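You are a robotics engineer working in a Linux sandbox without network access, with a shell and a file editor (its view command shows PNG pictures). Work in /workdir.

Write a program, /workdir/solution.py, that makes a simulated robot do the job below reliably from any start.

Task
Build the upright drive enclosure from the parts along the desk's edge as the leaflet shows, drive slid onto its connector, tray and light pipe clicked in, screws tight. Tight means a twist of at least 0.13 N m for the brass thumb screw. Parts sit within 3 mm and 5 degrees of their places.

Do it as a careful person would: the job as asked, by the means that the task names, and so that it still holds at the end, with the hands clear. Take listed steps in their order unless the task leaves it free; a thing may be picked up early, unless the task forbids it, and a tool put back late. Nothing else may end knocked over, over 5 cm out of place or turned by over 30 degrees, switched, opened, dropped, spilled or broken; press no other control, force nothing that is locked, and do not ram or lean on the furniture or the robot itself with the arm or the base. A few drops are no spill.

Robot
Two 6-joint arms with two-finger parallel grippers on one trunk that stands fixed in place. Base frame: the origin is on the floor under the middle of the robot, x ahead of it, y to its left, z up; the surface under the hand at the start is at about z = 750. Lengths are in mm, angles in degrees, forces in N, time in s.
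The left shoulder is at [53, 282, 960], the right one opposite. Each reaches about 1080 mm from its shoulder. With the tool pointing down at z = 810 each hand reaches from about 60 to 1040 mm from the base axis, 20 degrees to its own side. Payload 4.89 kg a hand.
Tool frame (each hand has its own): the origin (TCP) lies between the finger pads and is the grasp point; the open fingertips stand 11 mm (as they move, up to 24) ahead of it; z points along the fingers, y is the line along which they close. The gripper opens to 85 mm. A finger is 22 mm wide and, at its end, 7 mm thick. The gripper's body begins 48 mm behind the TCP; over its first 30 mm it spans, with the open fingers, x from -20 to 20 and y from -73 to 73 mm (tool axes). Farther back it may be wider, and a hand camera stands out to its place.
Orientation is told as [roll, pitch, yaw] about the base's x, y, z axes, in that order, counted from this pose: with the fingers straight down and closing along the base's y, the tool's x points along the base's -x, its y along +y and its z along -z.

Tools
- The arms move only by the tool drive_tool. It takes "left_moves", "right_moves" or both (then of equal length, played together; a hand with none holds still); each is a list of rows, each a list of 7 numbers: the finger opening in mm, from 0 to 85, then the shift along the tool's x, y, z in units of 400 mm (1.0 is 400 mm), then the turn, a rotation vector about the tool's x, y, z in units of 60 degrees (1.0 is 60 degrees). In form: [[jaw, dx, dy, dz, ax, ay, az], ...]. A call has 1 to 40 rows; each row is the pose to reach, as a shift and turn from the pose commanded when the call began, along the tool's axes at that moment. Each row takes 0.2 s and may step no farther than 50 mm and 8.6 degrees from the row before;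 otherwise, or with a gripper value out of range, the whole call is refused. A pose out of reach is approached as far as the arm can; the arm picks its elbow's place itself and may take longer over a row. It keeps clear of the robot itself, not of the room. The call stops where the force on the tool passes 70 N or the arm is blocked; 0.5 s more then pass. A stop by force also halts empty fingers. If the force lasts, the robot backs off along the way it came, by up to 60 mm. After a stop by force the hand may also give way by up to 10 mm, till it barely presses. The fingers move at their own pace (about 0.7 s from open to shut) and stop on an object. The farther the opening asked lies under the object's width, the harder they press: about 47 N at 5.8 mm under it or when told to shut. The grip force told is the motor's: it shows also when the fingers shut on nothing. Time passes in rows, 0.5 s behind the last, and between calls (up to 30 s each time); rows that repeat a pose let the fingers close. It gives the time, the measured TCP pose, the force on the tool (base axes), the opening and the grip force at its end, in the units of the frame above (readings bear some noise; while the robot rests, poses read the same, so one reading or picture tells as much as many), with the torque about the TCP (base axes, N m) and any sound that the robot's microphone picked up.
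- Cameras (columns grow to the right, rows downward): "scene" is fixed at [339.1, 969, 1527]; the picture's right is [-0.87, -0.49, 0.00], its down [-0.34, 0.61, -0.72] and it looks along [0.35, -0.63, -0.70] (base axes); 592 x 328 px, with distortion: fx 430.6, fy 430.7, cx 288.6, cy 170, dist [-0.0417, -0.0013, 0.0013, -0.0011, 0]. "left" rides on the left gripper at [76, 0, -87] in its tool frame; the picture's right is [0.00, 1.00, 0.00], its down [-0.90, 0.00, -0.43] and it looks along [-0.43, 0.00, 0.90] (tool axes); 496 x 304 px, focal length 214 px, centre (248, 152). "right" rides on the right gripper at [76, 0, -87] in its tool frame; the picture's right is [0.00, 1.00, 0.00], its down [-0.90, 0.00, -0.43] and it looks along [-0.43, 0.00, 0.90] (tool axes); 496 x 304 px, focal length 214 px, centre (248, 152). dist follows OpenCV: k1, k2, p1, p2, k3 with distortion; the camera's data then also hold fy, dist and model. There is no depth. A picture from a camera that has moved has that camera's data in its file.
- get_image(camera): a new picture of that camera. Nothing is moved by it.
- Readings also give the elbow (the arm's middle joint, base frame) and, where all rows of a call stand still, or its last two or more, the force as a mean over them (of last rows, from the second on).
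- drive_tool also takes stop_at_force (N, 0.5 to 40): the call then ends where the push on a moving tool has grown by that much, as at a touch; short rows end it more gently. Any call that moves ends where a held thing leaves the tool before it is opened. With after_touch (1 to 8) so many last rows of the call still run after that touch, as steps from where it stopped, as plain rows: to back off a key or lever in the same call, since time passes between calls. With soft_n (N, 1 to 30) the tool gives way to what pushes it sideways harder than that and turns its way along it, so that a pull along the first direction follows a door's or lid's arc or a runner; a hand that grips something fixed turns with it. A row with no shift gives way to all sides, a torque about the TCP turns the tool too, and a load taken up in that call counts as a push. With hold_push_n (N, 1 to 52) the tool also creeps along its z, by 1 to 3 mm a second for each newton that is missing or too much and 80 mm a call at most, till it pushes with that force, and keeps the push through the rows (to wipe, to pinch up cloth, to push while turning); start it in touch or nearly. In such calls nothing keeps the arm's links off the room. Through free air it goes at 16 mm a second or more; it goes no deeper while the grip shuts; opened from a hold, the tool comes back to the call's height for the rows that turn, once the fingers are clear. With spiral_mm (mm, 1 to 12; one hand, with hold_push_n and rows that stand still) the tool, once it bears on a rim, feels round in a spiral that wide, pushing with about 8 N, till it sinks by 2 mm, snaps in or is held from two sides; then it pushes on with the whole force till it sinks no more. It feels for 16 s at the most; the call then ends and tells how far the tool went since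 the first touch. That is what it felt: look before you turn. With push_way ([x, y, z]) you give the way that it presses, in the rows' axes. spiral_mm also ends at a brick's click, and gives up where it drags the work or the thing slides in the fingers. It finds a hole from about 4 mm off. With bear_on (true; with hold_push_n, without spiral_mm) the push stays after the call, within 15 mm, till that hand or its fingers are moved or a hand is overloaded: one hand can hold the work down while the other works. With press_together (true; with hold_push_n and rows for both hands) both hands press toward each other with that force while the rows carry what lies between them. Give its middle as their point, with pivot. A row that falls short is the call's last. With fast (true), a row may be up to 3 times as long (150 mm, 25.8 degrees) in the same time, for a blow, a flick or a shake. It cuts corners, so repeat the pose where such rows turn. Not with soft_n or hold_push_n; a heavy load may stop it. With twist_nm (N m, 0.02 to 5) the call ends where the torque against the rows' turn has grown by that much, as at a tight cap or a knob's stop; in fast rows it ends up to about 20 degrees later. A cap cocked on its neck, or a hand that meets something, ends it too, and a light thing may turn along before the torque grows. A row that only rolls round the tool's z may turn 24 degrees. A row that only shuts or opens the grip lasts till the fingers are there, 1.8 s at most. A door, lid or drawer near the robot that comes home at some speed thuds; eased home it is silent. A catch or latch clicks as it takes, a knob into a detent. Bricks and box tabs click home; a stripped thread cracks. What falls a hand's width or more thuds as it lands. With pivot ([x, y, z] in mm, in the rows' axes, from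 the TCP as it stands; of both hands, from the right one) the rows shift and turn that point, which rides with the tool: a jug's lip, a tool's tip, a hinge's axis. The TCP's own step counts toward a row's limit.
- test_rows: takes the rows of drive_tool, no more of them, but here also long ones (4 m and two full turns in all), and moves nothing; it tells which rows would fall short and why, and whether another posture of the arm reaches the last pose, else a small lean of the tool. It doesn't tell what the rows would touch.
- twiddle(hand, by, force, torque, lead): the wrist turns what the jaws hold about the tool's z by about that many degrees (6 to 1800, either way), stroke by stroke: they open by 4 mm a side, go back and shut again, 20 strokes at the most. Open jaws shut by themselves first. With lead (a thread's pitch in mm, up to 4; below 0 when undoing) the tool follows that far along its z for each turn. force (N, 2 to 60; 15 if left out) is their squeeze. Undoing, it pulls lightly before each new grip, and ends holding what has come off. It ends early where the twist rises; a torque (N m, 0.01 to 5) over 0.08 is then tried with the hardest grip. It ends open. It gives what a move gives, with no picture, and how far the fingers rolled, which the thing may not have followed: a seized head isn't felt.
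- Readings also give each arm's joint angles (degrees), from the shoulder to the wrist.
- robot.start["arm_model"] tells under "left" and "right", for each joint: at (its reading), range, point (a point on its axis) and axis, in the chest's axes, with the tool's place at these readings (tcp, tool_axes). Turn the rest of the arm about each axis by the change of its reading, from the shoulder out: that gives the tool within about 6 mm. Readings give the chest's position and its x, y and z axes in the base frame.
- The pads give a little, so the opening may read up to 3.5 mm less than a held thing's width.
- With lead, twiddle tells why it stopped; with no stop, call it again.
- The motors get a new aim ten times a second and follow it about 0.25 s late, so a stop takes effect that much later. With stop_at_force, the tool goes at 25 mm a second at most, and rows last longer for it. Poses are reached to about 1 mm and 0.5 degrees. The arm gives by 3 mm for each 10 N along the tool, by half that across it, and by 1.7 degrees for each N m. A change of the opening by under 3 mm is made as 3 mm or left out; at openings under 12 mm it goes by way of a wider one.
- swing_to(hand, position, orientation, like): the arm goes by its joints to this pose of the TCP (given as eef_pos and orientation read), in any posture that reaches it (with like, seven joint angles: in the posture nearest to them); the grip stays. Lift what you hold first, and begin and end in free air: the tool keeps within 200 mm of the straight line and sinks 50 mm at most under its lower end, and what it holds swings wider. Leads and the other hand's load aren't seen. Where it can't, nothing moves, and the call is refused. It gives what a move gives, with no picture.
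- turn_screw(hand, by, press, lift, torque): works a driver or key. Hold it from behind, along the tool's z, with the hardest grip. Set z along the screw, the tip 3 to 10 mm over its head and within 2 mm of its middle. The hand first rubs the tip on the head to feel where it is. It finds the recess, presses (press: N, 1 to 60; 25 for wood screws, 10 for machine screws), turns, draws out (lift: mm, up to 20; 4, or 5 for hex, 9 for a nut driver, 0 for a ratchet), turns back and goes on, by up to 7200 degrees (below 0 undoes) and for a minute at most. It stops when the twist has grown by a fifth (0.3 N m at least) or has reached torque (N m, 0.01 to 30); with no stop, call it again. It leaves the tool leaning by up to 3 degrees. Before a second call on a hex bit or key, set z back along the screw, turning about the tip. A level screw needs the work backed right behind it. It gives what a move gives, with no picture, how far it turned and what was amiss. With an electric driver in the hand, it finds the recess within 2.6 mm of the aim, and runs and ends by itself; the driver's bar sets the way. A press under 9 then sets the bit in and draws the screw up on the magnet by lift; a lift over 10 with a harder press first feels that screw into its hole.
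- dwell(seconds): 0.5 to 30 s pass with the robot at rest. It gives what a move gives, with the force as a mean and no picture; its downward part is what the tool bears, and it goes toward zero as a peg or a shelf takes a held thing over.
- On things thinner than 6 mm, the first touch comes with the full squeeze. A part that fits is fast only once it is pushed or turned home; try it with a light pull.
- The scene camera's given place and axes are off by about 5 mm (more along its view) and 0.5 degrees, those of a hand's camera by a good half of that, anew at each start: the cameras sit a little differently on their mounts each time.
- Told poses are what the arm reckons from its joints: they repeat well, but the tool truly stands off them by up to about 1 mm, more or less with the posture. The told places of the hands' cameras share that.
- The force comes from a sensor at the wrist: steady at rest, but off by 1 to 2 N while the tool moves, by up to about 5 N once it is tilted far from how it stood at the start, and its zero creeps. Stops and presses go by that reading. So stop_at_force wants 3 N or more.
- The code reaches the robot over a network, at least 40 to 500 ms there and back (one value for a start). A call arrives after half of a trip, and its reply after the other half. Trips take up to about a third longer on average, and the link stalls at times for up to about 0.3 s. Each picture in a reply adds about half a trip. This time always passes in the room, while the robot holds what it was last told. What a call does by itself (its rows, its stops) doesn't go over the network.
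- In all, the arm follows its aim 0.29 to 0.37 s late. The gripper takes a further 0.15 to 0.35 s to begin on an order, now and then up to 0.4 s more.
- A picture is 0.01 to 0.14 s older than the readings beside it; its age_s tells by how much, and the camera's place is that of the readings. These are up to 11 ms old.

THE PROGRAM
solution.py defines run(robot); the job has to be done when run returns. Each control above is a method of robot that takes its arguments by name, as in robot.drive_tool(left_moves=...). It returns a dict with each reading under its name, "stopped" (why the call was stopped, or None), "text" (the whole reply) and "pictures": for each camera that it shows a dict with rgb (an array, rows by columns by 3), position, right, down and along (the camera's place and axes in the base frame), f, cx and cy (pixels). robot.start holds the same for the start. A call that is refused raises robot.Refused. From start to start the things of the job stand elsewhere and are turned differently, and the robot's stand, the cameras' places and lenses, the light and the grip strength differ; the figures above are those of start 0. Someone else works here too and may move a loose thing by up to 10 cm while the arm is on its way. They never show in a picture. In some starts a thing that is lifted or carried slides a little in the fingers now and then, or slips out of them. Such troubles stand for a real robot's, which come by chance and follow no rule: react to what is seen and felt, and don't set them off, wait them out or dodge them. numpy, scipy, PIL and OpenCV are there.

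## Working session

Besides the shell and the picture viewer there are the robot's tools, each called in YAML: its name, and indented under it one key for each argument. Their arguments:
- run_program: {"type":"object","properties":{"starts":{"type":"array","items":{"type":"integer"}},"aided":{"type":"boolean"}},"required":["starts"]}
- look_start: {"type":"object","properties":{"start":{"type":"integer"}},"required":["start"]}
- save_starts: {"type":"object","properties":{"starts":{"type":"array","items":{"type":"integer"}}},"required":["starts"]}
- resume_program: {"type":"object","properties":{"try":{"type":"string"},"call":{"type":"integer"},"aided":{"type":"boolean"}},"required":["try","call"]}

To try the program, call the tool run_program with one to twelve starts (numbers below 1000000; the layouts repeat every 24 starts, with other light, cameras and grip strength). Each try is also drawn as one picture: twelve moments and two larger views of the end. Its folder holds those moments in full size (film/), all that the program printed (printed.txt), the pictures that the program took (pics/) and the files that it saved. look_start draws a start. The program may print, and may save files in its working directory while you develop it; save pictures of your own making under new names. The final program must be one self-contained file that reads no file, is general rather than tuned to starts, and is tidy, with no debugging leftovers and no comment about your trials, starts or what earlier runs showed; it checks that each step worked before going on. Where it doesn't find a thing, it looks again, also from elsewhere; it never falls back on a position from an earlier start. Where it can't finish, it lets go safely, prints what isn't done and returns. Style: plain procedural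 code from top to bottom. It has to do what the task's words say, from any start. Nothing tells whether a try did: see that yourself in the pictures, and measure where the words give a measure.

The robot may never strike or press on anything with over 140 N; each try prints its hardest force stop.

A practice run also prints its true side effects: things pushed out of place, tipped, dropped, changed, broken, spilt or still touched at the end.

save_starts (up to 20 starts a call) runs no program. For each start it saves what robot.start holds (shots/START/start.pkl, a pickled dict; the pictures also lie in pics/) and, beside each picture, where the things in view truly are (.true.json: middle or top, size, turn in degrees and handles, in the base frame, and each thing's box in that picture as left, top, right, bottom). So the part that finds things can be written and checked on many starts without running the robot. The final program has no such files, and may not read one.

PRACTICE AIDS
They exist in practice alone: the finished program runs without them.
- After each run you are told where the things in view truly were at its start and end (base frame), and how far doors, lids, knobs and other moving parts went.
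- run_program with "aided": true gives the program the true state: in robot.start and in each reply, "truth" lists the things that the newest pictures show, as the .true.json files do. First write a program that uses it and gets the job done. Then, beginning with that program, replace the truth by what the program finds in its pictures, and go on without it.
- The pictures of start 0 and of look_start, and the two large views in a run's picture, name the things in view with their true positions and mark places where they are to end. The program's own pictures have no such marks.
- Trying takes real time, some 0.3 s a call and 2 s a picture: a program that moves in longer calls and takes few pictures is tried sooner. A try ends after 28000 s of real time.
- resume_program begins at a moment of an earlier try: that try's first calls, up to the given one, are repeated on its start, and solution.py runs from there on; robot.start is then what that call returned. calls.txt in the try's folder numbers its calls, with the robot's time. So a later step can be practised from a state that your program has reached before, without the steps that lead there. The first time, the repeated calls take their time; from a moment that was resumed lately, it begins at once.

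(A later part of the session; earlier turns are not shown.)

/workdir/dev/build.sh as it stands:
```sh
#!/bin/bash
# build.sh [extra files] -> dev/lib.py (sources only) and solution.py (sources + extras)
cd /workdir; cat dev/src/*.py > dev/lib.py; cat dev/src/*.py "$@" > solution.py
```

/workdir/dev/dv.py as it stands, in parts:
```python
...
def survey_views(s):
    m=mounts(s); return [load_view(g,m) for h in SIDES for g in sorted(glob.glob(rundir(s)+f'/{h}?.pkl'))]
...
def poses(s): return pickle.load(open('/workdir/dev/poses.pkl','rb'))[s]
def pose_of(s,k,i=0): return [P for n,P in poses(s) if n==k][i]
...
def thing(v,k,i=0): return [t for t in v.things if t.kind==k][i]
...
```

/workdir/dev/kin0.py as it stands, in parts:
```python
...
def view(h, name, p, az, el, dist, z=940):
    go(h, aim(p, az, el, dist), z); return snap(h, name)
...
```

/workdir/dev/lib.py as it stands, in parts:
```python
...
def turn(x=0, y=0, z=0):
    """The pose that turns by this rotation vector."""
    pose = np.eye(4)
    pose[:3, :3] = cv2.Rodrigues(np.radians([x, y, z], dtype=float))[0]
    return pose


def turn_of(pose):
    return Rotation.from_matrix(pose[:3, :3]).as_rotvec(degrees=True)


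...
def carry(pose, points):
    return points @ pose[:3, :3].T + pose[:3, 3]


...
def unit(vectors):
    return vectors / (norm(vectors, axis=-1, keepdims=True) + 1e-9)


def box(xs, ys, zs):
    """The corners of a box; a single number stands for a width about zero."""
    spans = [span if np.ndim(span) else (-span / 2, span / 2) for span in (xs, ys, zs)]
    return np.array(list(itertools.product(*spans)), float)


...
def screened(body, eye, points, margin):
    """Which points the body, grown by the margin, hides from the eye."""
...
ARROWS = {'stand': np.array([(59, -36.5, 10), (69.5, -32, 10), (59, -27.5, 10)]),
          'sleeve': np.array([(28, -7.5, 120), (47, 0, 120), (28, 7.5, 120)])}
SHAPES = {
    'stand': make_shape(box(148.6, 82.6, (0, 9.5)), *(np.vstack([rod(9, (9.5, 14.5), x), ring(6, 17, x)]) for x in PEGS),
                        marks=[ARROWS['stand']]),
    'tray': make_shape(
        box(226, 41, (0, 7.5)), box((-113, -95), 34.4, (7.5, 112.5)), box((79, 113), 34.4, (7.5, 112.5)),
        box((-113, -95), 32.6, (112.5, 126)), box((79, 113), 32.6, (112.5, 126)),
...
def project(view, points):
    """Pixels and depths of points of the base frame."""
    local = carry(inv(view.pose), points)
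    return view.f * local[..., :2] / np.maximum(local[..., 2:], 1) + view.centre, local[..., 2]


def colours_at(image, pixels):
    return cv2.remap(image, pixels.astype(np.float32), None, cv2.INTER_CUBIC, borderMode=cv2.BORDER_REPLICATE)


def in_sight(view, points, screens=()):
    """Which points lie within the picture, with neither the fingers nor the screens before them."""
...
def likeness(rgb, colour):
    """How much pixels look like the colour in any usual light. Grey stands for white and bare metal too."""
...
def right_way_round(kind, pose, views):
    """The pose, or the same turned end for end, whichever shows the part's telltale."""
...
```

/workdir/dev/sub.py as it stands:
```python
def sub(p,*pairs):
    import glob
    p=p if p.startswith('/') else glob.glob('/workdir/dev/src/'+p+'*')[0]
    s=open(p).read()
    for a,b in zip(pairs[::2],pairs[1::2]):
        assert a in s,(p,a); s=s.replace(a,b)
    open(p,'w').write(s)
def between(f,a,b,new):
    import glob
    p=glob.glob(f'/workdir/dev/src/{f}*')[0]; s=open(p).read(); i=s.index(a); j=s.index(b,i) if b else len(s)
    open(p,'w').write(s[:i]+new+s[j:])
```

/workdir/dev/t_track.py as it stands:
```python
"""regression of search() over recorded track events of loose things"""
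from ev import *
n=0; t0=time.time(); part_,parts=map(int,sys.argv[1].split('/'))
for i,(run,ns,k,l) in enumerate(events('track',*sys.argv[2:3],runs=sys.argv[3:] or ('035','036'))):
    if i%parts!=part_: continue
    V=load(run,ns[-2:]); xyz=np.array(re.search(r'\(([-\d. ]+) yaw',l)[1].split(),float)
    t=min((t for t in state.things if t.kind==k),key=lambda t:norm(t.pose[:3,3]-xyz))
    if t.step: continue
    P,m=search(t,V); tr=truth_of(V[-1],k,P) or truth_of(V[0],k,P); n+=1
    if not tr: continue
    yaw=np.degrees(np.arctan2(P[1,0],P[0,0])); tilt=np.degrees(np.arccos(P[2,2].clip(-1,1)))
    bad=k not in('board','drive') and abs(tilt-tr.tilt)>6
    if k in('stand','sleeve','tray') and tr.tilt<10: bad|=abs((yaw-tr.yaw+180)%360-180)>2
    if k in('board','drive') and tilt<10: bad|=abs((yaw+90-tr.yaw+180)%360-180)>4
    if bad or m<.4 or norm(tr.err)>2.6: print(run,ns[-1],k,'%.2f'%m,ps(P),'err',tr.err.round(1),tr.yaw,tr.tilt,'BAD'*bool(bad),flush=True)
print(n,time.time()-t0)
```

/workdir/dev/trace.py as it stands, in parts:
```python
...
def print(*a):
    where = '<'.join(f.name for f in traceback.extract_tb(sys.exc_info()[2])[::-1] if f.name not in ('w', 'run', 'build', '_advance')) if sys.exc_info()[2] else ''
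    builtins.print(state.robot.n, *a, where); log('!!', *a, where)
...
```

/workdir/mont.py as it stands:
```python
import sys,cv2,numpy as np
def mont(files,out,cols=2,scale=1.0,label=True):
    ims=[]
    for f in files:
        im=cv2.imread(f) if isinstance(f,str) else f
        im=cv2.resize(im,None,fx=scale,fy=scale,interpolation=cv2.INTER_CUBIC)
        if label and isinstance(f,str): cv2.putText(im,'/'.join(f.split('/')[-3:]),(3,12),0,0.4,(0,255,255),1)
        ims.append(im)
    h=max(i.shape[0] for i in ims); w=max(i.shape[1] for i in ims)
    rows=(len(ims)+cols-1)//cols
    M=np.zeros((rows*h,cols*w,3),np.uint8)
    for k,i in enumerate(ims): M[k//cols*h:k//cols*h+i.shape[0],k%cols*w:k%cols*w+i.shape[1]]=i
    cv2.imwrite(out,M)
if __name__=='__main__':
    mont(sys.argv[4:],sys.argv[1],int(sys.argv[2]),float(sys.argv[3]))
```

```bash
cd /workdir && cat > /tmp/e5.py <<'EOF'
from sub import sub, between
between('40','# Spots that tell a part','def likeness(','''# Spots that tell a part's ends apart, the way they face, the mix of colours in which they stand out, and the levels
# between which that is left open.
TELLTALES = {'stand': (ARROWS['stand'].mean(axis=0, keepdims=True), (0, 0, 1), (1, -1, 0), (20, 50)),
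             'sleeve': (ARROWS['sleeve'].mean(axis=0, keepdims=True), (0, 0, 1), (1, -1, 0), (20, 50)),
             'drive': (box(70, (-13, -13), (45, 80)), (0, -1, 0), (1, 1, 1), (200, 440)),
             'board': (box((-6.5, -6.5), 20, (64, 84)), (-1, 0, 0), (-1, 2, -1), (16, 26))}


''')
sub('40','''        spots, mix, levels = TELLTALES[kind]
        spots, seen = carry(candidate, spots), []
''','''        spots, facing, mix, levels = TELLTALES[kind]
        spots, facing, seen = carry(candidate, spots), candidate[:3, :3] @ facing, []
''','~screened((SHAPES[kind], candidate), view.pose[:3, 3], spots, -0.05)','(unit(view.pose[:3, 3] - spots) @ facing > 0.2)')
sub('70','''    return right_way_round(kind, pose, views), match
''','''    if kind in TELLTALES and pose[:3, 0] @ thing.pose[:3, 0] < -0.9 < -pose[:3, 2] @ thing.pose[:3, 2] + 1.8 - 1.8:
        pose = pose @ turn(z=180)
    return right_way_round(kind, pose, views), match
''','pose[:3, 0] @ thing.pose[:3, 0] < -0.9 < -pose[:3, 2] @ thing.pose[:3, 2] + 1.8 - 1.8','norm(turn_of(inv(thing.pose) @ pose @ turn(z=180))) < 20')
EOF
dev/py /tmp/e5.py; cat dev/t_find.py; (dev/py dev/t_track.py 0/2 '(?:board|drive|sleeve|stand)' > /tmp/o0 2>&1 & dev/py dev/t_track.py 1/2 '(?:board|drive|sleeve|stand)' > /tmp/o1 2>&1; wait); cat /tmp/o0 /tmp/o1 | sed 's/  */ /g'
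```

```text
from dv import *
ORDER=['sleeve','leaflet','tray','board','rail','wedge','parts holder','stand','drive','drive holder','rail holder','screw','screw','pad','pad','pad','pipe']
def err(k,P,s):
    best=None
    if k=='leaflet':
        t=[t for t in TRUTH[s] if t['name']=='enclosure leaflet'][0]; T=[shift(*t['centre'][:2],750)@turn(z=t['yaw'])]
    else: T=[Q for n,Q in poses(s) if n==k]
    Q=min(T,key=lambda Q:norm((Q-P)[:3,3])); m=SHAPES[k].middle if k!='leaflet' else np.array([210,-96,0]); d=norm(carry(P,m)-carry(Q,m))
    n={'pad':4,'screw':360,'pipe':360,'wedge':2,'rail':2}.get(k,2 if 'holder' in k else 1)
    a=min(norm(turn_of(inv(Q)@P@turn(z=360*i/n))) for i in range(n)); return d,a
if __name__=='__main__':
  for s in map(int,sys.argv[1:]):
    V=survey_views(s); B=[]; out=[]; t0=time.time(); A=(desk_front(V),-680),(1010,480); out.append('%d,%d'%A[0])
    for k in ORDER:
        if k=='drive holder' and P is not None: P,sc=P@shift(z=-4),0
        else: P,sc=find(k,V,A if k!='leaflet' else (A[0],(1030,900)),B)
        if P is None: out.append(f'{k} NONE'); continue
        B.append((SHAPES[k],P)); d,a=err(k,P,s); out.append(f'{k[:3]}{k[-1]} {sc:.2f}'+(f' !!{d:.0f}mm {a:.0f}deg' if d>3 or a>5 else ''))
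    print(s,round(time.time()-t0),'|'.join(out),flush=True)
036_start17 391 board 0.40 (868.3 -363.0 749.6) x [1. 0. 0.] z [-0. 0. 1.] err [-0.5 -1.1 0.4] 90.0 90 
65 124.1598973274231
72 118.06064915657043
```

```bash
cd /workdir && (dev/py dev/t_find.py $(seq 0 11) > /tmp/o0 2>&1 & dev/py dev/t_find.py $(seq 12 23) > /tmp/o1 2>&1; wait); cat /tmp/o0 /tmp/o1 | sed 's/  */ /g' | cut -c1-200
```

```text
0 33 669,-680|slee 0.34|leat 0.19|tray 0.29|boad 0.32|rail 0.52|wede 0.37|parr 0.46|stad 0.39|drie 0.12|drir 0.00|rair 0.52|scrw 0.52|scrw 0.08 !!4mm 152deg|padd 0.58|padd 0.54|padd 0.52|pipe 0.24
1 33 669,-680|slee 0.30|leat 0.19|tray 0.24|boad 0.22|rail 0.28 !!3mm 1deg|wede 0.32|parr 0.28|stad 0.27|drie 0.07|drir 0.00|rair 0.10|scrw 0.41|scrw 0.34|padd 0.45|padd 0.42|padd 0.37|pipe 0.31
2 32 669,-680|slee 0.40|leat 0.19 !!3mm 0deg|tray 0.30|boad 0.31|rail 0.56|wede 0.31|parr 0.43|stad 0.42|drie 0.09|drir 0.00|rair 0.49|scrw 0.52|scrw 0.50|padd 0.57|padd 0.56|padd 0.52|pipe 0.36
3 32 672,-680|slee 0.35|leat 0.23|tray 0.27|boad 0.29|rail 0.50 !!4mm 179deg|wede 0.29|parr 0.46|stad 0.37|drie 0.12|drir 0.00|rair 0.51|scrw 0.48|scrw 0.43|padd 0.51|padd 0.48|padd 0.44|pipe 0.40
4 32 576,-680|slee 0.44|leat 0.19|tray 0.23|boad 0.31|rail 0.40|wede 0.31|parr 0.42|stad 0.38|drie 0.14|drir 0.00|rair 0.13|scrw 0.39|scrw 0.33|padd 0.54|padd 0.51|padd 0.50|pipe 0.29
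5 30 618,-680|slee 0.36|leat 0.20|tray 0.30|boad 0.28|rail 0.45|wede 0.32|parr 0.42|stad 0.43|drie 0.11|drir 0.00|rair 0.17|scrw 0.51|scrw 0.34|padd 0.59|padd 0.59|padd 0.57|pipe 0.23
6 29 669,-680|slee 0.29|leat 0.21 !!4mm 0deg|tray 0.20|boad 0.27|rail 0.48|wede 0.34|parr 0.46|stad 0.30|drie 0.15|drir 0.00|rair 0.54|scrw 0.45|scrw 0.45|padd 0.62|padd 0.52|padd 0.45|pipe 0.28
7 30 624,-680|slee 0.36|leat 0.20|tray 0.33|boad 0.36|rail 0.58|wede 0.35|parr 0.45|stad 0.48|drie 0.10|drir 0.00|rair 0.43|scrw 0.52|scrw 0.47|padd 0.62|padd 0.59|padd 0.54|pipe 0.34
8 28 669,-680|slee 0.35|leat 0.22|tray 0.30|boad 0.31|rail 0.39|wede 0.33|parr 0.45|stad 0.41|drie 0.14|drir 0.00|rair 0.16|scrw 0.47|scrw 0.43|padd 0.55|padd 0.49|padd 0.47|pipe 0.33
9 32 573,-680|slee 0.38|leat 0.17|tray 0.16|boad 0.34|rail 0.44|wede 0.39|parr 0.44|stad 0.36|drie 0.13|drir 0.00|rair 0.11|scrw 0.47|scrw 0.34|padd 0.58|padd 0.56|padd 0.52|pipe 0.27
10 32 624,-680|slee 0.30|leat 0.18|tray 0.30|boad 0.29|rail 0.37|wede 0.32|parr 0.40|stad 0.38|drie 0.14|drir 0.00|rair 0.41|scrw 0.41|scrw 0.33|padd 0.55|padd 0.50|padd 0.50|pipe 0.19
11 29 669,-680|slee 0.27|leat 0.20|tray 0.25|boad 0.31|rail 0.47|wede 0.21|parr 0.40|stad 0.36|drie 0.12|drir 0.00|rair 0.36|scrw 0.45|scrw 0.44|padd 0.53|padd 0.49|padd 0.43|pipe 0.35
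12 32 624,-680|slee 0.31|leat 0.18|tray 0.29|boad 0.29|rail 0.56|wede 0.34|parr 0.41|stad 0.43|drie 0.12|drir 0.00|rair 0.54|scrw 0.46|scrw 0.26|padd 0.62|padd 0.54|padd 0.54|pipe 0.35
13 33 624,-680|slee 0.38|leat 0.22|tray 0.17|boad 0.23|rail 0.40|wede 0.18|parr 0.28|stad 0.43|drie 0.09|drir 0.00|rair 0.49|scrw 0.52|scrw 0.27|padd 0.43|padd 0.42|padd 0.20|pipe 0.20
14 33 624,-680|slee 0.28|leat 0.20 !!4mm 0deg|tray 0.22|boad 0.30|rail 0.36|wede 0.32|parr 0.44|stad 0.34|drie 0.09|drir 0.00|rair 0.19|scrw 0.39|scrw 0.37|padd 0.53|padd 0.51|padd 0.44|pipe 0.30
15 31 672,-680|slee 0.31|leat 0.20 !!4mm 0deg|tray 0.16|boad 0.27|rail 0.60|wede 0.38|parr 0.52|stad 0.37|drie 0.11|drir 0.00|rair 0.58|scrw 0.50|scrw 0.38|padd 0.60|padd 0.59|padd 0.58|pipe 0.24
16 31 669,-680|slee 0.33|leat 0.21|tray 0.25|boad 0.30|rail 0.51 !!4mm 179deg|wede 0.33|parr 0.47|stad 0.38|drie 0.10|drir 0.00|rair 0.54|scrw 0.50|scrw 0.46|padd 0.60|padd 0.58|padd 0.49|pipe 0.31
17 31 669,-680|slee 0.38|leat 0.20 !!3mm 0deg|tray 0.18|boad 0.24|rail 0.48|wede 0.26|parr 0.39|stad 0.34|drie 0.10|drir 0.00|rair 0.49|scrw 0.51|scrw 0.49|padd 0.49|padd 0.46|padd 0.46|pipe 0.21
18 30 618,-680|slee 0.35|leat 0.18 !!4mm 1deg|tray 0.26|boad 0.33|rail 0.57|wede 0.32|parr 0.44|stad 0.42|drie 0.09|drir 0.00|rair 0.50|scrw 0.51|scrw 0.36|padd 0.57|padd 0.53|padd 0.44|pipe 0.35
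19 30 567,-680|slee 0.33|leat 0.17 !!3mm 0deg|tray 0.21|boad 0.34|rail 0.57|wede 0.37|parr 0.41|stad 0.37|drie 0.08 !!4mm 180deg|drir 0.00 !!4mm 1deg|rair 0.45|scrw 0.39|scrw 0.35|padd 0.60|padd 0.56|
20 29 624,-680|slee 0.39|leat 0.23|tray 0.24|boad 0.32|rail 0.47|wede 0.39|parr 0.50|stad 0.39|drie 0.13|drir 0.00|rair 0.18|scrw 0.58|scrw 0.46|padd 0.63|padd 0.60|padd 0.59|pipe 0.33
21 30 669,-680|slee 0.54|leat 0.21|tray 0.26|boad 0.29|rail 0.30|wede 0.31|parr 0.48|stad 0.34|drie 0.11|drir 0.00|rair 0.51|scrw 0.54|scrw 0.43|padd 0.49|padd 0.47|padd 0.46|pipe 0.32
22 31 624,-680|slee 0.42|leat 0.18|tray 0.32|boad 0.30|rail 0.45|wede 0.34|parr 0.40|stad 0.36|drie 0.07|drir 0.00|rair 0.44|scrw 0.54|scrw 0.39|padd 0.54|padd 0.52|padd 0.39|pipe 0.29
23 31 669,-680|slee 0.19|leat 0.19 !!5mm 0deg|tray 0.17|boad 0.29|rail 0.58|wede 0.35|parr 0.51|stad 0.27|drie 0.10|drir 0.00|rair 0.58|scrw 0.46|scrw 0.45|padd 0.57|padd 0.56|padd 0.53|pipe 0.35
```

```bash
cd /workdir && cat > /tmp/t.py <<'EOF'
from dv import *
def contrast(c,views,g,S=()):
    spots,n,mix,lv=TELLTALES['drive']; spots=carry(c,spots); seen=[]
    for view in views:
        o=in_sight(view,spots,S)&(unit(view.pose[:3,3]-spots)@(c[:3,:3]@n)>g)
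        seen+=list(colours_at(view.rgb,project(view,spots)[0][None])[0,o]@mix)
    return '%d(%d)'%(np.mean(seen),len(seen)//2) if seen else '-'
for s in range(24):
    V=survey_views(s); P=pose_of(s,'drive'); S=[(SHAPES[k],Q) for k,Q in poses(s) if k in('sleeve','tray','board','wedge')]
    print(s,*[contrast(X,V,g,sc)+sep for g,sc in ((0,()),(.2,()),(.2,S)) for X,sep in ((P,''),(P@turn(z=180),' |'))])
EOF
dev/py /tmp/t.py
```

```text
0 505(12) 198(23) | 513(8) 179(8) | 513(8) 179(8) |
1 499(25) 134(12) | 516(13) 143(4) | 516(13) 143(4) |
2 504(16) 160(9) | 525(12) 153(7) | 525(12) 153(7) |
3 487(20) 169(8) | 497(12) 179(4) | 497(12) 179(4) |
4 483(11) 177(11) | - 149(7) | - 149(7) |
5 499(15) 197(14) | 504(1) 201(10) | 504(1) 201(10) |
6 507(21) 232(8) | 562(12) 232(8) | 562(12) 232(8) |
7 581(16) 131(9) | 605(12) 131(4) | 605(12) 131(4) |
8 492(12) 270(20) | 528(7) 227(8) | 528(7) 227(8) |
9 452(8) 164(11) | 464(4) 164(11) | 464(4) 164(11) |
10 522(12) 216(12) | 585(4) 211(9) | 585(4) 211(9) |
11 487(15) 159(12) | 511(11) 146(6) | 511(11) 146(6) |
12 575(13) 192(12) | 548(5) 186(8) | 548(5) 186(8) |
13 589(12) 164(12) | 743(4) 152(8) | 743(4) 152(8) |
14 550(22) 193(12) | 584(12) 172(4) | 584(12) 172(4) |
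15 508(22) 176(8) | 533(12) 165(4) | 533(12) 165(4) |
16 486(15) 140(11) | 492(11) 120(6) | 492(11) 120(6) |
17 542(18) 183(12) | 555(11) 172(8) | 555(11) 172(8) |
18 513(12) 202(11) | 513(12) 165(8) | 513(12) 165(8) |
19 469(12) 248(12) | - 261(9) | - 212(8) |
20 557(12) 191(16) | 620(8) 174(8) | 620(8) 174(8) |
21 595(19) 194(14) | 633(11) 170(8) | 633(11) 170(8) |
22 539(15) 198(18) | 542(4) 205(10) | 542(4) 166(9) |
23 480(13) 133(14) | 486(12) 127(8) | 486(12) 127(8) |
```

```bash
cd /workdir && cat > /tmp/e6.py <<'EOF'
from sub import sub, between
sub('40','(200, 440)','(325, 400)')
EOF
dev/py /tmp/e6.py; (timeout 550 dev/py dev/t_sim.py 23 > /tmp/o0 2>&1 & timeout 550 dev/py dev/t_sim.py 19 > /tmp/o1 2>&1; wait); tail -n 6 /tmp/o0 /tmp/o1 | cut -c1-250; cat dev/t_sim.py
```

```text
==> /tmp/o0 <==
  File "/workdir/dev/lib.py", line 1624, in finish
    return press_pipe(thing)
  File "/workdir/dev/lib.py", line 1609, in press_pipe
    hole, *beside = colours_at(view.rgb, project(view, spots)[0])[0].mean(axis=1)
                               ^^^^^^^^
AttributeError: 'types.SimpleNamespace' object has no attribute 'rgb'

==> /tmp/o1 <==
  File "/workdir/dev/lib.py", line 1624, in finish
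    return press_pipe(thing)
  File "/workdir/dev/lib.py", line 1609, in press_pipe
    hole, *beside = colours_at(view.rgb, project(view, spots)[0])[0].mean(axis=1)
                               ^^^^^^^^
AttributeError: 'types.SimpleNamespace' object has no attribute 'rgb'
"""kinematic dry run: perfect robot, perfect vision"""
from t_plan import *
import traceback
class Refused(Exception): pass
class Fake:
    Refused=Refused
    def __init__(s):
        s.T=dict(left=shift(702,252,987)@DOWN,right=shift(718,-355,1012)@DOWN); s.w=dict(left=85,right=85); s.calls=s.rows=s.pics=0; s.next_w=None
        s.start=s.reading(); s.start['pictures']={h:dict(f=214,cx=248,cy=152) for h in SIDES}
    def reading(s,stopped=None,text=''):
        r=dict(stopped=stopped,text=text)
        for h in SIDES:
            r[h+'_eef_pos']=s.T[h][:3,3].tolist(); r[h+'_orientation']=Rotation.from_matrix((s.T[h]@DOWN)[:3,:3]).as_euler('xyz',degrees=True).tolist(); r[h+'_gripper_width']=s.w[h]; r[h+'_force']=[0,0,0]
        return r
    def drive_tool(s,left_moves=None,right_moves=None,**o):
        h='left' if left_moves else 'right'; rows=left_moves or right_moves; s.calls+=1; s.rows+=len(rows); T0=P=s.T[h]; stop=None
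        for r in rows:
            Q=T0@nudge(np.array(r[1:])*np.repeat((400,60),3)); d=step_of(inv(P)@Q)
            if norm(d[:3])>50 or norm(d[3:])>(24 if norm(d[3:5])<.01 and norm(d[:3])<.01 else 8.6): raise Refused(f'step {d}')
            if joints(h,Q,-4) is None: print('   OUT OF REACH',h,Q[:3,3],joints(h,Q,-np.inf))
            elif abs(joints(h,Q,-4)-joints(h,P,-np.inf)).max()>25: print('   JUMP',h,joints(h,Q,-4),joints(h,P,-np.inf))
            P=Q
        s.T[h]=P; w=rows[-1][0]; s.w[h]=w if w else (s.w[h] if held(h) else s.next_w or 0)
        return s.reading('touch' if o.get('stop_at_force')==6 and len(rows)<40 else None,'heard: snap' if 'hold_push_n' in o else '')
    def twiddle(s,hand,**o): s.T[hand]=shift(z=-5)@s.T[hand]@turn(z=-100); s.w[hand]=29; return s.reading('rose to the torque')
def flook(side): state.lens=dict(f=214,centre=np.array([247.5,151.5])); state.robot.pics+=1; return SimpleNamespace(hand=[])
def fover(a):
    for side,st in STATIONS.items():
        for x,y,yaw,lean in st: travel(side,shift(x-15*(a%2),y+25*SIDES[side]*(a%3),1060)@turn(z=yaw)@turn(y=-lean)@DOWN,85); flook(side)
_grasp=lib.grasp
def fgrasp(hold,*a):
    state.robot.next_w=hold.width; r=_grasp(hold,*a); state.robot.next_w=None; return r
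def fsink(t,level,*a): move(t.hand,shift(z=level-t.pose[2,3])@tool(t.hand))
def fpins(t,pose,aside,depth): line_up(t,pose); move(t.hand,shift(z=-10)@tool(t.hand))
def ffeel(side,goal,stride=0):
    if held(side): goal=shift(z=9)@goal
    elif opening(side)<4: goal=shift(z=0)@goal
    move(side,goal); return True
lib.look=flook; lib.overview=fover; lib.track=lambda *a:None; lib.confirm=lambda *a:True; lib.look_past=lambda t:flook(t.hand); lib.grasp=fgrasp; lib.sink=fsink; lib.sink_pins=fpins; lib.feel=ffeel
lib.refined=lambda k,P,*a:(P,0.5+0.5*any(np.allclose(P,t.pose) for t in state.things))
def fmisfit(t): inspect(t.grip.side,part(t.step.base),subject=t); return np.zeros(6)
lib.misfit=fmisfit
OUT=[]
_nm=lib.next_move
def fnm(step):
    t,h=_nm(step); OUT.append(f'{t.kind}:{h.side[0]}{h.cost:.0f}'+('' if h.spot is None else '->'+ps(h.spot))); return t,h
lib.next_move=fnm
_cs=lib.choose_site
def fcs(): _cs(); OUT.clear()
lib.choose_site=fcs
class Stop(Exception): pass
def fprint(m):
    print('  ',m)
    if 'Setback' in m: print('     ','>'.join(f.name for f in traceback.extract_tb(sys.exc_info()[2])[3:]),state.finished); pickle.dump(([dict(vars(t),step=t.step and [x is t.step for x in STEPS].index(True)) for t in state.things],state.site),open(f'/tmp/fail{s}.pkl','wb')); raise Stop
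lib.print=fprint
for s in map(int,sys.argv[1:]):
    lib.take_stock=lambda v:setup(s); r=Fake(); t0=time.time()
    try: run(r)
    except Stop: pass
    print(s,'calls',r.calls,'pics',r.pics,'%.0fs'%(time.time()-t0),ps(state.site),*[o for o in OUT if '->' in o or int(o.split(':')[1][1:])>14],flush=True); OUT.clear()
```

```bash
cd /workdir && sed -i 's/^lib.misfit=fmisfit/lib.misfit=fmisfit; _ins=lib.inspect; lib.inspect=lambda *a,**k:_ins(*a,**k)[:0]/' dev/t_sim.py; rm -f dev/stop; cp -r dev/src dev/src039; dev/build.sh dev/trace.py; python3 -m pyflakes dev/lib.py 2>&1 | head; python3 -c "import solution"; df -h /workdir | tail -1
```

```text
python3.13: No module named pyflakes
/dev/vda        252G  6.2G   75G   8% /
```

run_program:
  starts: [1,2,6,13,15,19,20,21,23,24,27,32]
  aided: true

```text
start 1: the program ran to its end; ended at 2376 s after 738 calls; force stops 0; side effects: none; picture: runs/039_start1/film.png
truly, at the start (base frame, mm): enclosure stand middle [911.0, -6.0, 758.0], turned -18.0 degrees; damper pad middle [902.0, -177.0, 755.0], turned 46.0 degrees; damper pad middle [706.0, 49.0, 755.0], turned 38.0 degrees; bridge board middle [756.0, -322.0, 802.0], turned 0.0 degrees; locking wedge middle [755.0, -276.0, 806.0], turned -90.0 degrees; drive rail middle [760.0, 7.0, 763.0], turned -90.0 degrees; upright sleeve middle [881.0, 201.0, 810.0], turned -92.0 degrees; upright tray middle [898.0, -373.0, 769.0], turned -109.0 degrees; archive drive middle [788.0, 188.0, 805.0], turned 7.0 degrees; brass thumb screw middle [696.0, -127.0, 761.0], turned 37.0 degrees; brass thumb screw middle [711.0, -72.0, 761.0], turned 80.0 degrees; light pipe middle [774.0, -374.0, 756.0], turned -95.0 degrees; enclosure parts holder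 middle [755.0, -231.0, 760.0], turned -90.0 degrees; archive drive holder middle [788.0, 188.0, 761.0], turned -83.0 degrees; rail holder middle [761.0, 7.0, 755.0], turned -90.0 degrees
truly, at the end (base frame, mm): enclosure stand middle [834.0, -56.0, 758.0], turned -91.0 degrees; upright sleeve middle [834.0, -56.0, 829.0], turned -91.0 degrees; upright tray middle [834.0, -56.0, 823.0], turned -91.0 degrees; brass thumb screw middle [833.0, -160.0, 889.0], turned 30.0 degrees; brass thumb screw middle [835.0, 48.0, 889.0], turned 38.0 degrees; light pipe middle [833.0, -124.0, 887.0], turned -179.0 degrees
truly, parts that move: screw box lid turns from 0 (shut) to 150 (open) degrees: -0 at the start, -0 to -0 on the way, -0 at the end; black enclosure power switch turns from -12 (shut) to 12 (open) degrees: -12 at the start, -12 to -12 on the way, -12 at the end
275 Setback: something has slipped from the right hand. drive<travel<put_down<advance<advance<<genexpr>
738 The enclosure is built.

start 2: the program ran to its end; ended at 2330 s after 824 calls; force stops 0; side effects: none; picture: runs/039_start2/film.png
truly, at the start (base frame, mm): enclosure stand middle [922.0, 59.0, 758.0], turned -92.0 degrees; damper pad middle [814.0, 399.0, 755.0], turned 52.0 degrees; bridge board middle [724.0, -268.0, 802.0], turned -10.0 degrees; locking wedge middle [732.0, -223.0, 806.0], turned -100.0 degrees; drive rail middle [735.0, 67.0, 757.0], turned 89.0 degrees; upright sleeve middle [879.0, 303.0, 810.0], turned -88.0 degrees; upright tray middle [904.0, -244.0, 769.0], turned -111.0 degrees; archive drive middle [724.0, 305.0, 805.0], turned 5.0 degrees; brass thumb screw middle [816.0, -22.0, 761.0], turned 137.0 degrees; brass thumb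 screw middle [848.0, -230.0, 761.0], turned -53.0 degrees; light pipe middle [811.0, -69.0, 756.0], turned 31.0 degrees; enclosure parts holder middle [740.0, -179.0, 760.0], turned -100.0 degrees; archive drive holder middle [725.0, 305.0, 761.0], turned -85.0 degrees; rail holder middle [802.0, 90.0, 755.0], turned -90.0 degrees
truly, at the end (base frame, mm): enclosure stand middle [725.0, 51.0, 758.0], turned -92.0 degrees; bridge board middle [722.0, -17.0, 816.0], turned -2.0 degrees; locking wedge middle [729.0, 141.0, 820.0], turned -92.0 degrees; drive rail middle [807.0, -352.0, 756.0], turned -20.0 degrees; upright sleeve middle [903.0, 0.0, 810.0], turned -90.0 degrees; upright tray middle [725.0, 51.0, 823.0], turned -92.0 degrees; archive drive middle [725.0, 61.0, 825.0], turned -2.0 degrees; brass thumb screw middle [816.0, -22.0, 761.0], turned 137.0 degrees; light pipe middle [811.0, -69.0, 756.0], turned 31.0 degrees
truly, parts that move: screw box lid turns from 0 (shut) to 150 (open) degrees: -0 at the start, -0 to -0 on the way, -0 at the end; black enclosure power switch turns from -12 (shut) to 12 (open) degrees: -12 at the start, -12 to -12 on the way, -12 at the end
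119 Setback: something has slipped from the right hand. drive<travel<put_down<advance<advance<<genexpr>
185 Setback: the tray is not where it was. track<track<inspect<pick_up<advance<advance<<genexpr>
572 Setback: something has slipped from the left hand. drive<move<pick_up<advance<advance<<genexpr>
720 Setback: there is no way to handle the rail. plan<next_move<advance<advance<<genexpr>
754 Setback: there is no way to handle the rail. plan<next_move<advance<advance<<genexpr>
788 Setback: there is no way to handle the rail. plan<next_move<advance<advance<<genexpr>
822 Setback: there is no way to handle the rail. plan<next_move<advance<advance<<genexpr>
824 Not fitted: rail, sleeve, screw, screw, pipe.

start 6: the program ran to its end; ended at 2436 s after 715 calls; force stops 0; side effects: none; picture: runs/039_start6/film.png
truly, at the start (base frame, mm): enclosure stand middle [903.0, -45.0, 758.0], turned -77.0 degrees; damper pad middle [937.0, -334.0, 755.0], turned 149.0 degrees; damper pad middle [847.0, -346.0, 755.0], turned -145.0 degrees; bridge board middle [751.0, -361.0, 802.0], turned 0.0 degrees; locking wedge middle [751.0, -316.0, 806.0], turned -90.0 degrees; drive rail middle [887.0, -209.0, 757.0], turned -38.0 degrees; upright sleeve middle [875.0, 168.0, 810.0], turned -90.0 degrees; upright tray middle [849.0, -511.0, 769.0], turned -169.0 degrees; archive drive middle [777.0, 163.0, 805.0], turned -10.0 degrees; brass thumb screw middle [735.0, -21.0, 761.0], turned -5.0 degrees; light pipe middle [728.0, -104.0, 756.0], turned -29.0 degrees; archive drive holder middle [777.0, 163.0, 761.0], turned -100.0 degrees; enclosure leaflet middle [828.0, 538.0, 883.0], turned -80.0 degrees; rail holder middle [802.0, -60.0, 755.0], turned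 -90.0 degrees
truly, at the end (base frame, mm): enclosure stand middle [723.0, -34.0, 758.0], turned -83.0 degrees; upright sleeve middle [723.0, -32.0, 829.0], turned -84.0 degrees; upright tray middle [723.0, -33.0, 823.0], turned -84.0 degrees; brass thumb screw middle [734.0, -137.0, 889.0], turned -47.0 degrees; brass thumb screw middle [712.0, 70.0, 889.0], turned 160.0 degrees; light pipe middle [731.0, -100.0, 887.0], turned 142.0 degrees
truly, parts that move: screw box lid turns from 0 (shut) to 150 (open) degrees: -0 at the start, -0 to -0 on the way, -0 at the end
715 The enclosure is built.

start 13: the program ran to its end; ended at 1304 s after 415 calls; force stops 0; side effects: none; picture: runs/039_start13/film.png
truly, at the start (base frame, mm): enclosure stand middle [897.0, -36.0, 760.0], turned 17.0 degrees; damper pad middle [658.0, -25.0, 755.0], turned 69.0 degrees; damper pad middle [758.0, -355.0, 755.0], turned 76.0 degrees; damper pad middle [851.0, -142.0, 755.0], turned 164.0 degrees; bridge board middle [697.0, -349.0, 802.0], turned 0.0 degrees; locking wedge middle [697.0, -303.0, 806.0], turned -90.0 degrees; drive rail middle [698.0, -66.0, 757.0], turned 90.0 degrees; upright sleeve middle [845.0, 182.0, 810.0], turned -93.0 degrees; upright tray middle [887.0, -235.0, 815.0], turned 177.0 degrees; archive drive middle [692.0, 182.0, 805.0], turned 8.0 degrees; brass thumb screw middle [739.0, -532.0, 761.0], turned 32.0 degrees; brass thumb screw middle [807.0, -129.0, 761.0], turned 96.0 degrees; light pipe middle [823.0, -380.0, 756.0], turned 153.0 degrees; enclosure parts holder middle [697.0, -258.0, 760.0], turned -90.0 degrees; archive drive holder middle [692.0, 182.0, 761.0], turned -82.0 degrees; rail holder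 middle [752.0, -60.0, 755.0], turned -90.0 degrees
truly, at the end (base frame, mm): enclosure stand middle [691.0, -26.0, 758.0], turned -90.0 degrees; damper pad middle [691.0, -66.0, 769.0], turned -180.0 degrees; damper pad middle [691.0, 36.0, 769.0], turned -90.0 degrees; bridge board middle [697.0, -349.0, 802.0], turned 0.0 degrees; locking wedge middle [697.0, -303.0, 806.0], turned -90.0 degrees; drive rail middle [749.0, -456.0, 757.0], turned 0.0 degrees; upright sleeve middle [845.0, 182.0, 810.0], turned -93.0 degrees; upright tray middle [691.0, -26.0, 823.0], turned -90.0 degrees; archive drive middle [692.0, 182.0, 805.0], turned 8.0 degrees; brass thumb screw middle [739.0, -532.0, 761.0], turned 32.0 degrees; brass thumb screw middle [807.0, -129.0, 761.0], turned 96.0 degrees; light pipe middle [823.0, -380.0, 756.0], turned 153.0 degrees; enclosure leaflet middle [783.0, 575.0, 883.0], turned -81.0 degrees
truly, parts that move: screw box lid turns from 0 (shut) to 150 (open) degrees: -0 at the start, -0 to -0 on the way, -0 at the end
73 Setback: something has slipped from the right hand. drive<travel<put_down<advance<advance<<genexpr>
297 Setback: the pad is not where it was. track<track<inspect<pick_up<advance<advance<<genexpr>
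338 Setback: there is no way to handle the pad. plan<next_move<advance<advance<<genexpr>
372 Setback: there is no way to handle the pad. plan<next_move<advance<advance<<genexpr>
413 Setback: there is no way to handle the pad. plan<next_move<advance<advance<<genexpr>
415 Not fitted: pad, board, drive, wedge, rail, sleeve, screw, screw, pipe.

start 15: the program ran to its end; ended at 2348 s after 701 calls; force stops 0; side effects: none; picture: runs/039_start15/film.png
truly, at the start (base frame, mm): enclosure stand middle [916.0, -25.0, 758.0], turned 58.0 degrees; damper pad middle [713.0, -33.0, 755.0], turned -79.0 degrees; damper pad middle [732.0, 70.0, 755.0], turned 48.0 degrees; damper pad middle [693.0, -152.0, 755.0], turned -76.0 degrees; bridge board middle [749.0, -327.0, 802.0], turned -1.0 degrees; locking wedge middle [750.0, -281.0, 806.0], turned -92.0 degrees; drive rail middle [707.0, 265.0, 757.0], turned -86.0 degrees; upright sleeve middle [858.0, 191.0, 810.0], turned -88.0 degrees; upright tray middle [844.0, -302.0, 813.0], turned 90.0 degrees; archive drive middle [780.0, 237.0, 805.0], turned 1.0 degrees; brass thumb screw middle [728.0, -422.0, 761.0], turned -13.0 degrees; brass thumb screw middle [915.0, -154.0, 761.0], turned -123.0 degrees; enclosure parts holder middle [752.0, -236.0, 760.0], turned -92.0 degrees; rail holder middle [802.0, -10.0, 755.0], turned -90.0 degrees; archive drive holder middle [780.0, 237.0, 761.0], turned -89.0 degrees
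truly, at the end (base frame, mm): enclosure stand middle [723.0, 8.0, 758.0], turned 89.0 degrees; upright sleeve middle [723.0, 8.0, 829.0], turned 89.0 degrees; upright tray middle [723.0, 8.0, 823.0], turned 89.0 degrees; brass thumb screw middle [721.0, -96.0, 889.0], turned 7.0 degrees; brass thumb screw middle [725.0, 112.0, 889.0], turned -114.0 degrees; light pipe middle [724.0, 76.0, 887.0], turned 161.0 degrees
truly, parts that move: screw box lid turns from 0 (shut) to 150 (open) degrees: -0 at the start, -0 to -0 on the way, -0 at the end
701 The enclosure is built.

start 19: the program ran to its end; ended at 2853 s after 907 calls; force stops 0; side effects: none; picture: runs/039_start19/film.png
truly, at the start (base frame, mm): enclosure stand middle [845.0, -56.0, 758.0], turned 88.0 degrees; damper pad middle [763.0, -87.0, 755.0], turned 142.0 degrees; damper pad middle [845.0, -324.0, 755.0], turned 114.0 degrees; damper pad middle [726.0, -365.0, 755.0], turned -175.0 degrees; bridge board middle [662.0, -376.0, 802.0], turned 0.0 degrees; locking wedge middle [662.0, -330.0, 806.0], turned -90.0 degrees; drive rail middle [639.0, -2.0, 757.0], turned -102.0 degrees; upright sleeve middle [796.0, 155.0, 810.0], turned 133.0 degrees; upright tray middle [775.0, -288.0, 813.0], turned -90.0 degrees; archive drive middle [649.0, 159.0, 805.0], turned -1.0 degrees; brass thumb screw middle [711.0, -244.0, 761.0], turned -50.0 degrees; brass thumb screw middle [637.0, -134.0, 761.0], turned 6.0 degrees; light pipe middle [595.0, -459.0, 756.0], turned 65.0 degrees; archive drive holder middle [649.0, 159.0, 761.0], turned -91.0 degrees; enclosure parts holder middle [662.0, -285.0, 760.0], turned -90.0 degrees; rail holder middle [702.0, -60.0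, 755.0], turned -90.0 degrees
truly, at the end (base frame, mm): enclosure stand middle [846.0, -53.0, 758.0], turned 88.0 degrees; upright sleeve middle [846.0, -52.0, 829.0], turned 88.0 degrees; upright tray middle [846.0, -53.0, 823.0], turned 88.0 degrees; archive drive middle [846.0, -62.0, 825.0], turned 178.0 degrees; brass thumb screw middle [842.0, -157.0, 889.0], turned -62.0 degrees; brass thumb screw middle [850.0, 51.0, 889.0], turned 56.0 degrees; enclosure leaflet middle [750.0, 491.0, 883.0], turned -87.0 degrees; enclosure parts holder middle [662.0, -285.0, 760.0], turned -90.0 degrees
truly, parts that move: screw box lid turns from 0 (shut) to 150 (open) degrees: -0 at the start, -0 to -0 on the way, -0 at the end; black enclosure power switch turns from -12 (shut) to 12 (open) degrees: -12 at the start, -12 to -12 on the way, -12 at the end
159 Setback: something has slipped from the right hand. drive<travel<fit_in<advance<advance<<genexpr>
284 Setback: something has slipped from the right hand. drive<travel<fit_in<advance<advance<<genexpr>
569 Setback: something has slipped from the right hand. drive<travel<fit_in<advance<advance<<genexpr>
665 Setback: something has slipped from the left hand. drive<travel<fit_in<advance<advance<<genexpr>
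907 The enclosure is built.

start 20: the program ran to its end; ended at 2341 s after 758 calls; force stops 0; side effects: none; picture: runs/039_start20/film.png
truly, at the start (base frame, mm): enclosure stand middle [849.0, 35.0, 758.0], turned 108.0 degrees; damper pad middle [668.0, 32.0, 755.0], turned 156.0 degrees; damper pad middle [650.0, 106.0, 755.0], turned 92.0 degrees; damper pad middle [641.0, -214.0, 755.0], turned -84.0 degrees; bridge board middle [704.0, -310.0, 802.0], turned -1.0 degrees; locking wedge middle [705.0, -264.0, 806.0], turned -91.0 degrees; drive rail middle [721.0, -15.0, 763.0], turned -94.0 degrees; upright sleeve middle [895.0, 223.0, 812.0], turned 172.0 degrees; upright tray middle [861.0, -300.0, 769.0], turned -95.0 degrees; archive drive middle [718.0, 176.0, 805.0], turned -8.0 degrees; brass thumb screw middle [658.0, -388.0, 761.0], turned -137.0 degrees; brass thumb screw middle [765.0, -125.0, 761.0], turned -127.0 degrees; light pipe middle [887.0, -147.0, 756.0], turned -16.0 degrees; archive drive holder middle [718.0, 176.0, 761.0], turned -98.0 degrees; enclosure parts holder middle [706.0, -219.0, 760.0], turned -91.0 degrees; rail holder middle [722.0, -15.0, 755.0], turned -94.0 degrees
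truly, at the end (base frame, mm): enclosure stand middle [796.0, 9.0, 758.0], turned -81.0 degrees; upright sleeve middle [795.0, 8.0, 829.0], turned -81.0 degrees; upright tray middle [796.0, 9.0, 823.0], turned -81.0 degrees; brass thumb screw middle [779.0, 111.0, 889.0], turned 165.0 degrees; enclosure leaflet middle [793.0, 559.0, 883.0], turned -85.0 degrees
truly, parts that move: screw box lid turns from 0 (shut) to 150 (open) degrees: -0 at the start, -0 to -0 on the way, -0 at the end
574 Setback: something has slipped from the left hand. drive<travel<fit_in<advance<advance<<genexpr>
758 The enclosure is built.

start 21: the program ran to its end; ended at 2435 s after 803 calls; force stops 0; side effects: none; picture: runs/039_start21/film.png
truly, at the start (base frame, mm): enclosure stand middle [903.0, -98.0, 758.0], turned 1.0 degrees; damper pad middle [886.0, -220.0, 755.0], turned -99.0 degrees; damper pad middle [935.0, -271.0, 755.0], turned -109.0 degrees; damper pad middle [939.0, -204.0, 755.0], turned -33.0 degrees; bridge board middle [762.0, -426.0, 802.0], turned 0.0 degrees; locking wedge middle [762.0, -380.0, 806.0], turned -90.0 degrees; drive rail middle [703.0, -248.0, 757.0], turned 96.0 degrees; upright sleeve middle [935.0, 102.0, 812.0], turned -151.0 degrees; upright tray middle [812.0, -558.0, 769.0], turned 172.0 degrees; archive drive middle [734.0, 101.0, 805.0], turned 7.0 degrees; brass thumb screw middle [690.0, -338.0, 761.0], turned -84.0 degrees; brass thumb screw middle [910.0, -330.0, 761.0], turned -9.0 degrees; light pipe middle [842.0, -379.0, 756.0], turned -45.0 degrees; archive drive holder middle [734.0, 101.0, 761.0], turned -83.0 degrees; enclosure parts holder middle [762.0, -335.0, 760.0], turned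 -90.0 degrees; rail holder middle [802.0, -110.0, 755.0], turned -90.0 degrees
truly, at the end (base frame, mm): enclosure stand middle [737.0, -104.0, 758.0], turned 84.0 degrees; upright sleeve middle [737.0, -103.0, 829.0], turned 84.0 degrees; upright tray middle [737.0, -104.0, 823.0], turned 84.0 degrees; brass thumb screw middle [726.0, -207.0, 889.0], turned -99.0 degrees; brass thumb screw middle [747.0, 0.0, 889.0], turned 3.0 degrees; light pipe middle [744.0, -35.0, 887.0], turned -156.0 degrees
truly, parts that move: screw box lid turns from 0 (shut) to 150 (open) degrees: -0 at the start, -0 to -0 on the way, -0 at the end
89 Setback: something has slipped from the right hand. drive<travel<put_down<advance<advance<<genexpr>
406 Setback: the board does not go in. sink<fit_in<advance<advance<<genexpr>
803 The enclosure is built.

start 23: the program ran to its end; ended at 1559 s after 483 calls; force stops 0; side effects: none; picture: runs/039_start23/film.png
truly, at the start (base frame, mm): enclosure stand middle [902.0, 160.0, 758.0], turned -70.0 degrees; damper pad middle [692.0, -184.0, 755.0], turned 160.0 degrees; damper pad middle [704.0, -251.0, 755.0], turned -126.0 degrees; damper pad middle [711.0, -24.0, 755.0], turned 38.0 degrees; bridge board middle [762.0, -326.0, 802.0], turned 0.0 degrees; locking wedge middle [762.0, -280.0, 806.0], turned -90.0 degrees; drive rail middle [919.0, -93.0, 757.0], turned 4.0 degrees; upright sleeve middle [925.0, 301.0, 812.0], turned -9.0 degrees; upright tray middle [879.0, -246.0, 813.0], turned -93.0 degrees; archive drive middle [726.0, 168.0, 805.0], turned 2.0 degrees; brass thumb screw middle [817.0, -459.0, 761.0], turned 56.0 degrees; light pipe middle [866.0, 5.0, 756.0], turned 42.0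 degrees; archive drive holder middle [726.0, 168.0, 761.0], turned -88.0 degrees; enclosure leaflet middle [840.0, 577.0, 883.0], turned -81.0 degrees
truly, at the end (base frame, mm): enclosure stand middle [865.0, 130.0, 758.0], turned -110.0 degrees; damper pad middle [869.0, 139.0, 769.0], turned -110.0 degrees; damper pad middle [887.0, 187.0, 769.0], turned 160.0 degrees; bridge board middle [959.0, -199.0, 758.0], turned -111.0 degrees; locking wedge middle [762.0, -280.0, 806.0], turned -90.0 degrees; drive rail middle [919.0, -93.0, 757.0], turned 4.0 degrees; upright sleeve middle [925.0, 301.0, 812.0], turned -9.0 degrees; upright tray middle [865.0, 130.0, 823.0], turned -110.0 degrees; archive drive middle [726.0, 168.0, 805.0], turned 2.0 degrees; brass thumb screw middle [817.0, -459.0, 761.0], turned 56.0 degrees; brass thumb screw middle [807.0, -304.0, 761.0], turned 124.0 degrees; light pipe middle [866.0, 5.0, 756.0], turned 42.0 degrees
truly, parts that move: screw box lid turns from 0 (shut) to 150 (open) degrees: -0 at the start, -0 to -0 on the way, -0 at the end
340 Setback: the board does not go in. sink<fit_in<advance<advance<<genexpr>
390 Setback: there is no way to handle the board. plan<next_move<advance<advance<<genexpr>
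436 Setback: the board is not where it was. track<track<inspect<pick_up<advance<advance<<genexpr>
481 Setback: there is no way to handle the board. plan<next_move<advance<advance<<genexpr>
483 Not fitted: board, drive, wedge, rail, sleeve, screw, screw, pipe.

start 24: the program ran to its end; ended at 2063 s after 704 calls; force stops 0; side effects: none; picture: runs/039_start24/film.png
truly, at the start (base frame, mm): enclosure stand middle [886.0, -18.0, 758.0], turned -81.0 degrees; damper pad middle [820.0, 158.0, 755.0], turned -102.0 degrees; damper pad middle [732.0, -89.0, 755.0], turned 161.0 degrees; bridge board middle [762.0, -326.0, 802.0], turned 0.0 degrees; locking wedge middle [762.0, -280.0, 806.0], turned -90.0 degrees; drive rail middle [753.0, 44.0, 757.0], turned -108.0 degrees; upright sleeve middle [884.0, 200.0, 810.0], turned -89.0 degrees; upright tray middle [890.0, -300.0, 769.0], turned -92.0 degrees; archive drive middle [734.0, 217.0, 805.0], turned -9.0 degrees; brass thumb screw middle [844.0, -152.0, 761.0], turned 127.0 degrees; brass thumb screw middle [720.0, -171.0, 760.0], turned 81.0 degrees; light pipe middle [704.0, -266.0, 756.0], turned 146.0 degrees; enclosure parts holder middle [762.0, -235.0, 760.0], turned -90.0 degrees; archive drive holder middle [734.0, 217.0, 761.0], turned -99.0 degrees; rail holder middle [802.0, -10.0, 755.0], turned -90.0 degrees
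truly, at the end (base frame, mm): enclosure stand middle [729.0, 7.0, 758.0], turned 80.0 degrees; upright sleeve middle [729.0, 7.0, 829.0], turned 80.0 degrees; upright tray middle [729.0, 7.0, 823.0], turned 80.0 degrees; brass thumb screw middle [711.0, -95.0, 889.0], turned 140.0 degrees; brass thumb screw middle [720.0, -171.0, 760.0], turned 81.0 degrees
truly, parts that move: screw box lid turns from 0 (shut) to 150 (open) degrees: -0 at the start, -0 to -0 on the way, -0 at the end
600 Setback: there is no way to handle the screw. plan<next_move<advance<advance<<genexpr>
634 Setback: there is no way to handle the screw. plan<next_move<advance<advance<<genexpr>
668 Setback: there is no way to handle the screw. plan<next_move<advance<advance<<genexpr>
702 Setback: there is no way to handle the screw. plan<next_move<advance<advance<<genexpr>
704 Not fitted: screw, pipe.

start 27: the program ran to its end; ended at 2447 s after 761 calls; force stops 0; side effects: none; picture: runs/039_start27/film.png
truly, at the start (base frame, mm): enclosure stand middle [911.0, 119.0, 758.0], turned 6.0 degrees; damper pad middle [940.0, 210.0, 755.0], turned 56.0 degrees; damper pad middle [940.0, 2.0, 755.0], turned 158.0 degrees; damper pad middle [888.0, -45.0, 755.0], turned 150.0 degrees; bridge board middle [754.0, -236.0, 802.0], turned -1.0 degrees; locking wedge middle [755.0, -190.0, 806.0], turned -92.0 degrees; drive rail middle [728.0, 143.0, 756.0], turned 87.0 degrees; upright sleeve middle [884.0, 331.0, 810.0], turned -90.0 degrees; upright tray middle [906.0, -262.0, 769.0], turned -97.0 degrees; archive drive middle [780.0, 318.0, 805.0], turned -4.0 degrees; brass thumb screw middle [777.0, 0.0, 761.0], turned -92.0 degrees; brass thumb screw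 middle [716.0, 8.0, 761.0], turned -155.0 degrees; archive drive holder middle [780.0, 318.0, 761.0], turned -94.0 degrees; rail holder middle [764.0, 123.0, 755.0], turned -106.0 degrees
truly, at the end (base frame, mm): enclosure stand middle [834.0, 36.0, 758.0], turned -99.0 degrees; upright sleeve middle [834.0, 36.0, 829.0], turned -99.0 degrees; upright tray middle [834.0, 36.0, 823.0], turned -99.0 degrees; brass thumb screw middle [818.0, -67.0, 889.0], turned -126.0 degrees; brass thumb screw middle [850.0, 138.0, 889.0], turned -151.0 degrees; light pipe middle [823.0, -32.0, 887.0], turned 156.0 degrees
truly, parts that move: screw box lid turns from 0 (shut) to 150 (open) degrees: -0 at the start, -0 to -0 on the way, -0 at the end
761 The enclosure is built.

start 32: the program ran to its end; ended at 2305 s after 741 calls; force stops 0; side effects: none; picture: runs/039_start32/film.png
truly, at the start (base frame, mm): enclosure stand middle [905.0, 180.0, 758.0], turned 124.0 degrees; damper pad middle [736.0, 75.0, 755.0], turned 145.0 degrees; damper pad middle [946.0, 28.0, 755.0], turned -3.0 degrees; damper pad middle [710.0, -327.0, 755.0], turned -103.0 degrees; bridge board middle [730.0, -190.0, 802.0], turned -3.0 degrees; locking wedge middle [732.0, -145.0, 806.0], turned -93.0 degrees; drive rail middle [799.0, 89.0, 763.0], turned -91.0 degrees; upright sleeve middle [947.0, 364.0, 812.0], turned -36.0 degrees; upright tray middle [856.0, -239.0, 769.0], turned -94.0 degrees; archive drive middle [739.0, 292.0, 805.0], turned -13.0 degrees; brass thumb screw middle [700.0, 169.0, 761.0], turned -38.0 degrees; brass thumb screw middle [749.0, 127.0, 761.0], turned -134.0 degrees; light pipe middle [801.0, -87.0, 756.0], turned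 70.0 degrees; archive drive holder middle [739.0, 292.0, 761.0], turned -103.0 degrees; rail holder middle [800.0, 89.0, 755.0], turned -91.0 degrees; enclosure parts holder middle [734.0, -100.0, 760.0], turned -93.0 degrees
truly, at the end (base frame, mm): enclosure stand middle [863.0, -5.0, 758.0], turned -90.0 degrees; upright sleeve middle [862.0, -5.0, 829.0], turned -90.0 degrees; upright tray middle [863.0, -5.0, 823.0], turned -90.0 degrees; brass thumb screw middle [862.0, 99.0, 889.0], turned -52.0 degrees; brass thumb screw middle [863.0, -109.0, 889.0], turned -176.0 degrees; light pipe middle [862.0, -73.0, 887.0], turned 137.0 degrees
truly, parts that move: screw box lid turns from 0 (shut) to 150 (open) degrees: -0 at the start, -0 to -0 on the way, -0 at the end; black enclosure power switch turns from -12 (shut) to 12 (open) degrees: -12 at the start, -12 to -12 on the way, -12 at the end
234 Setback: something has slipped from the right hand. drive<move<pick_up<advance<advance<<genexpr>
741 The enclosure is built.
```

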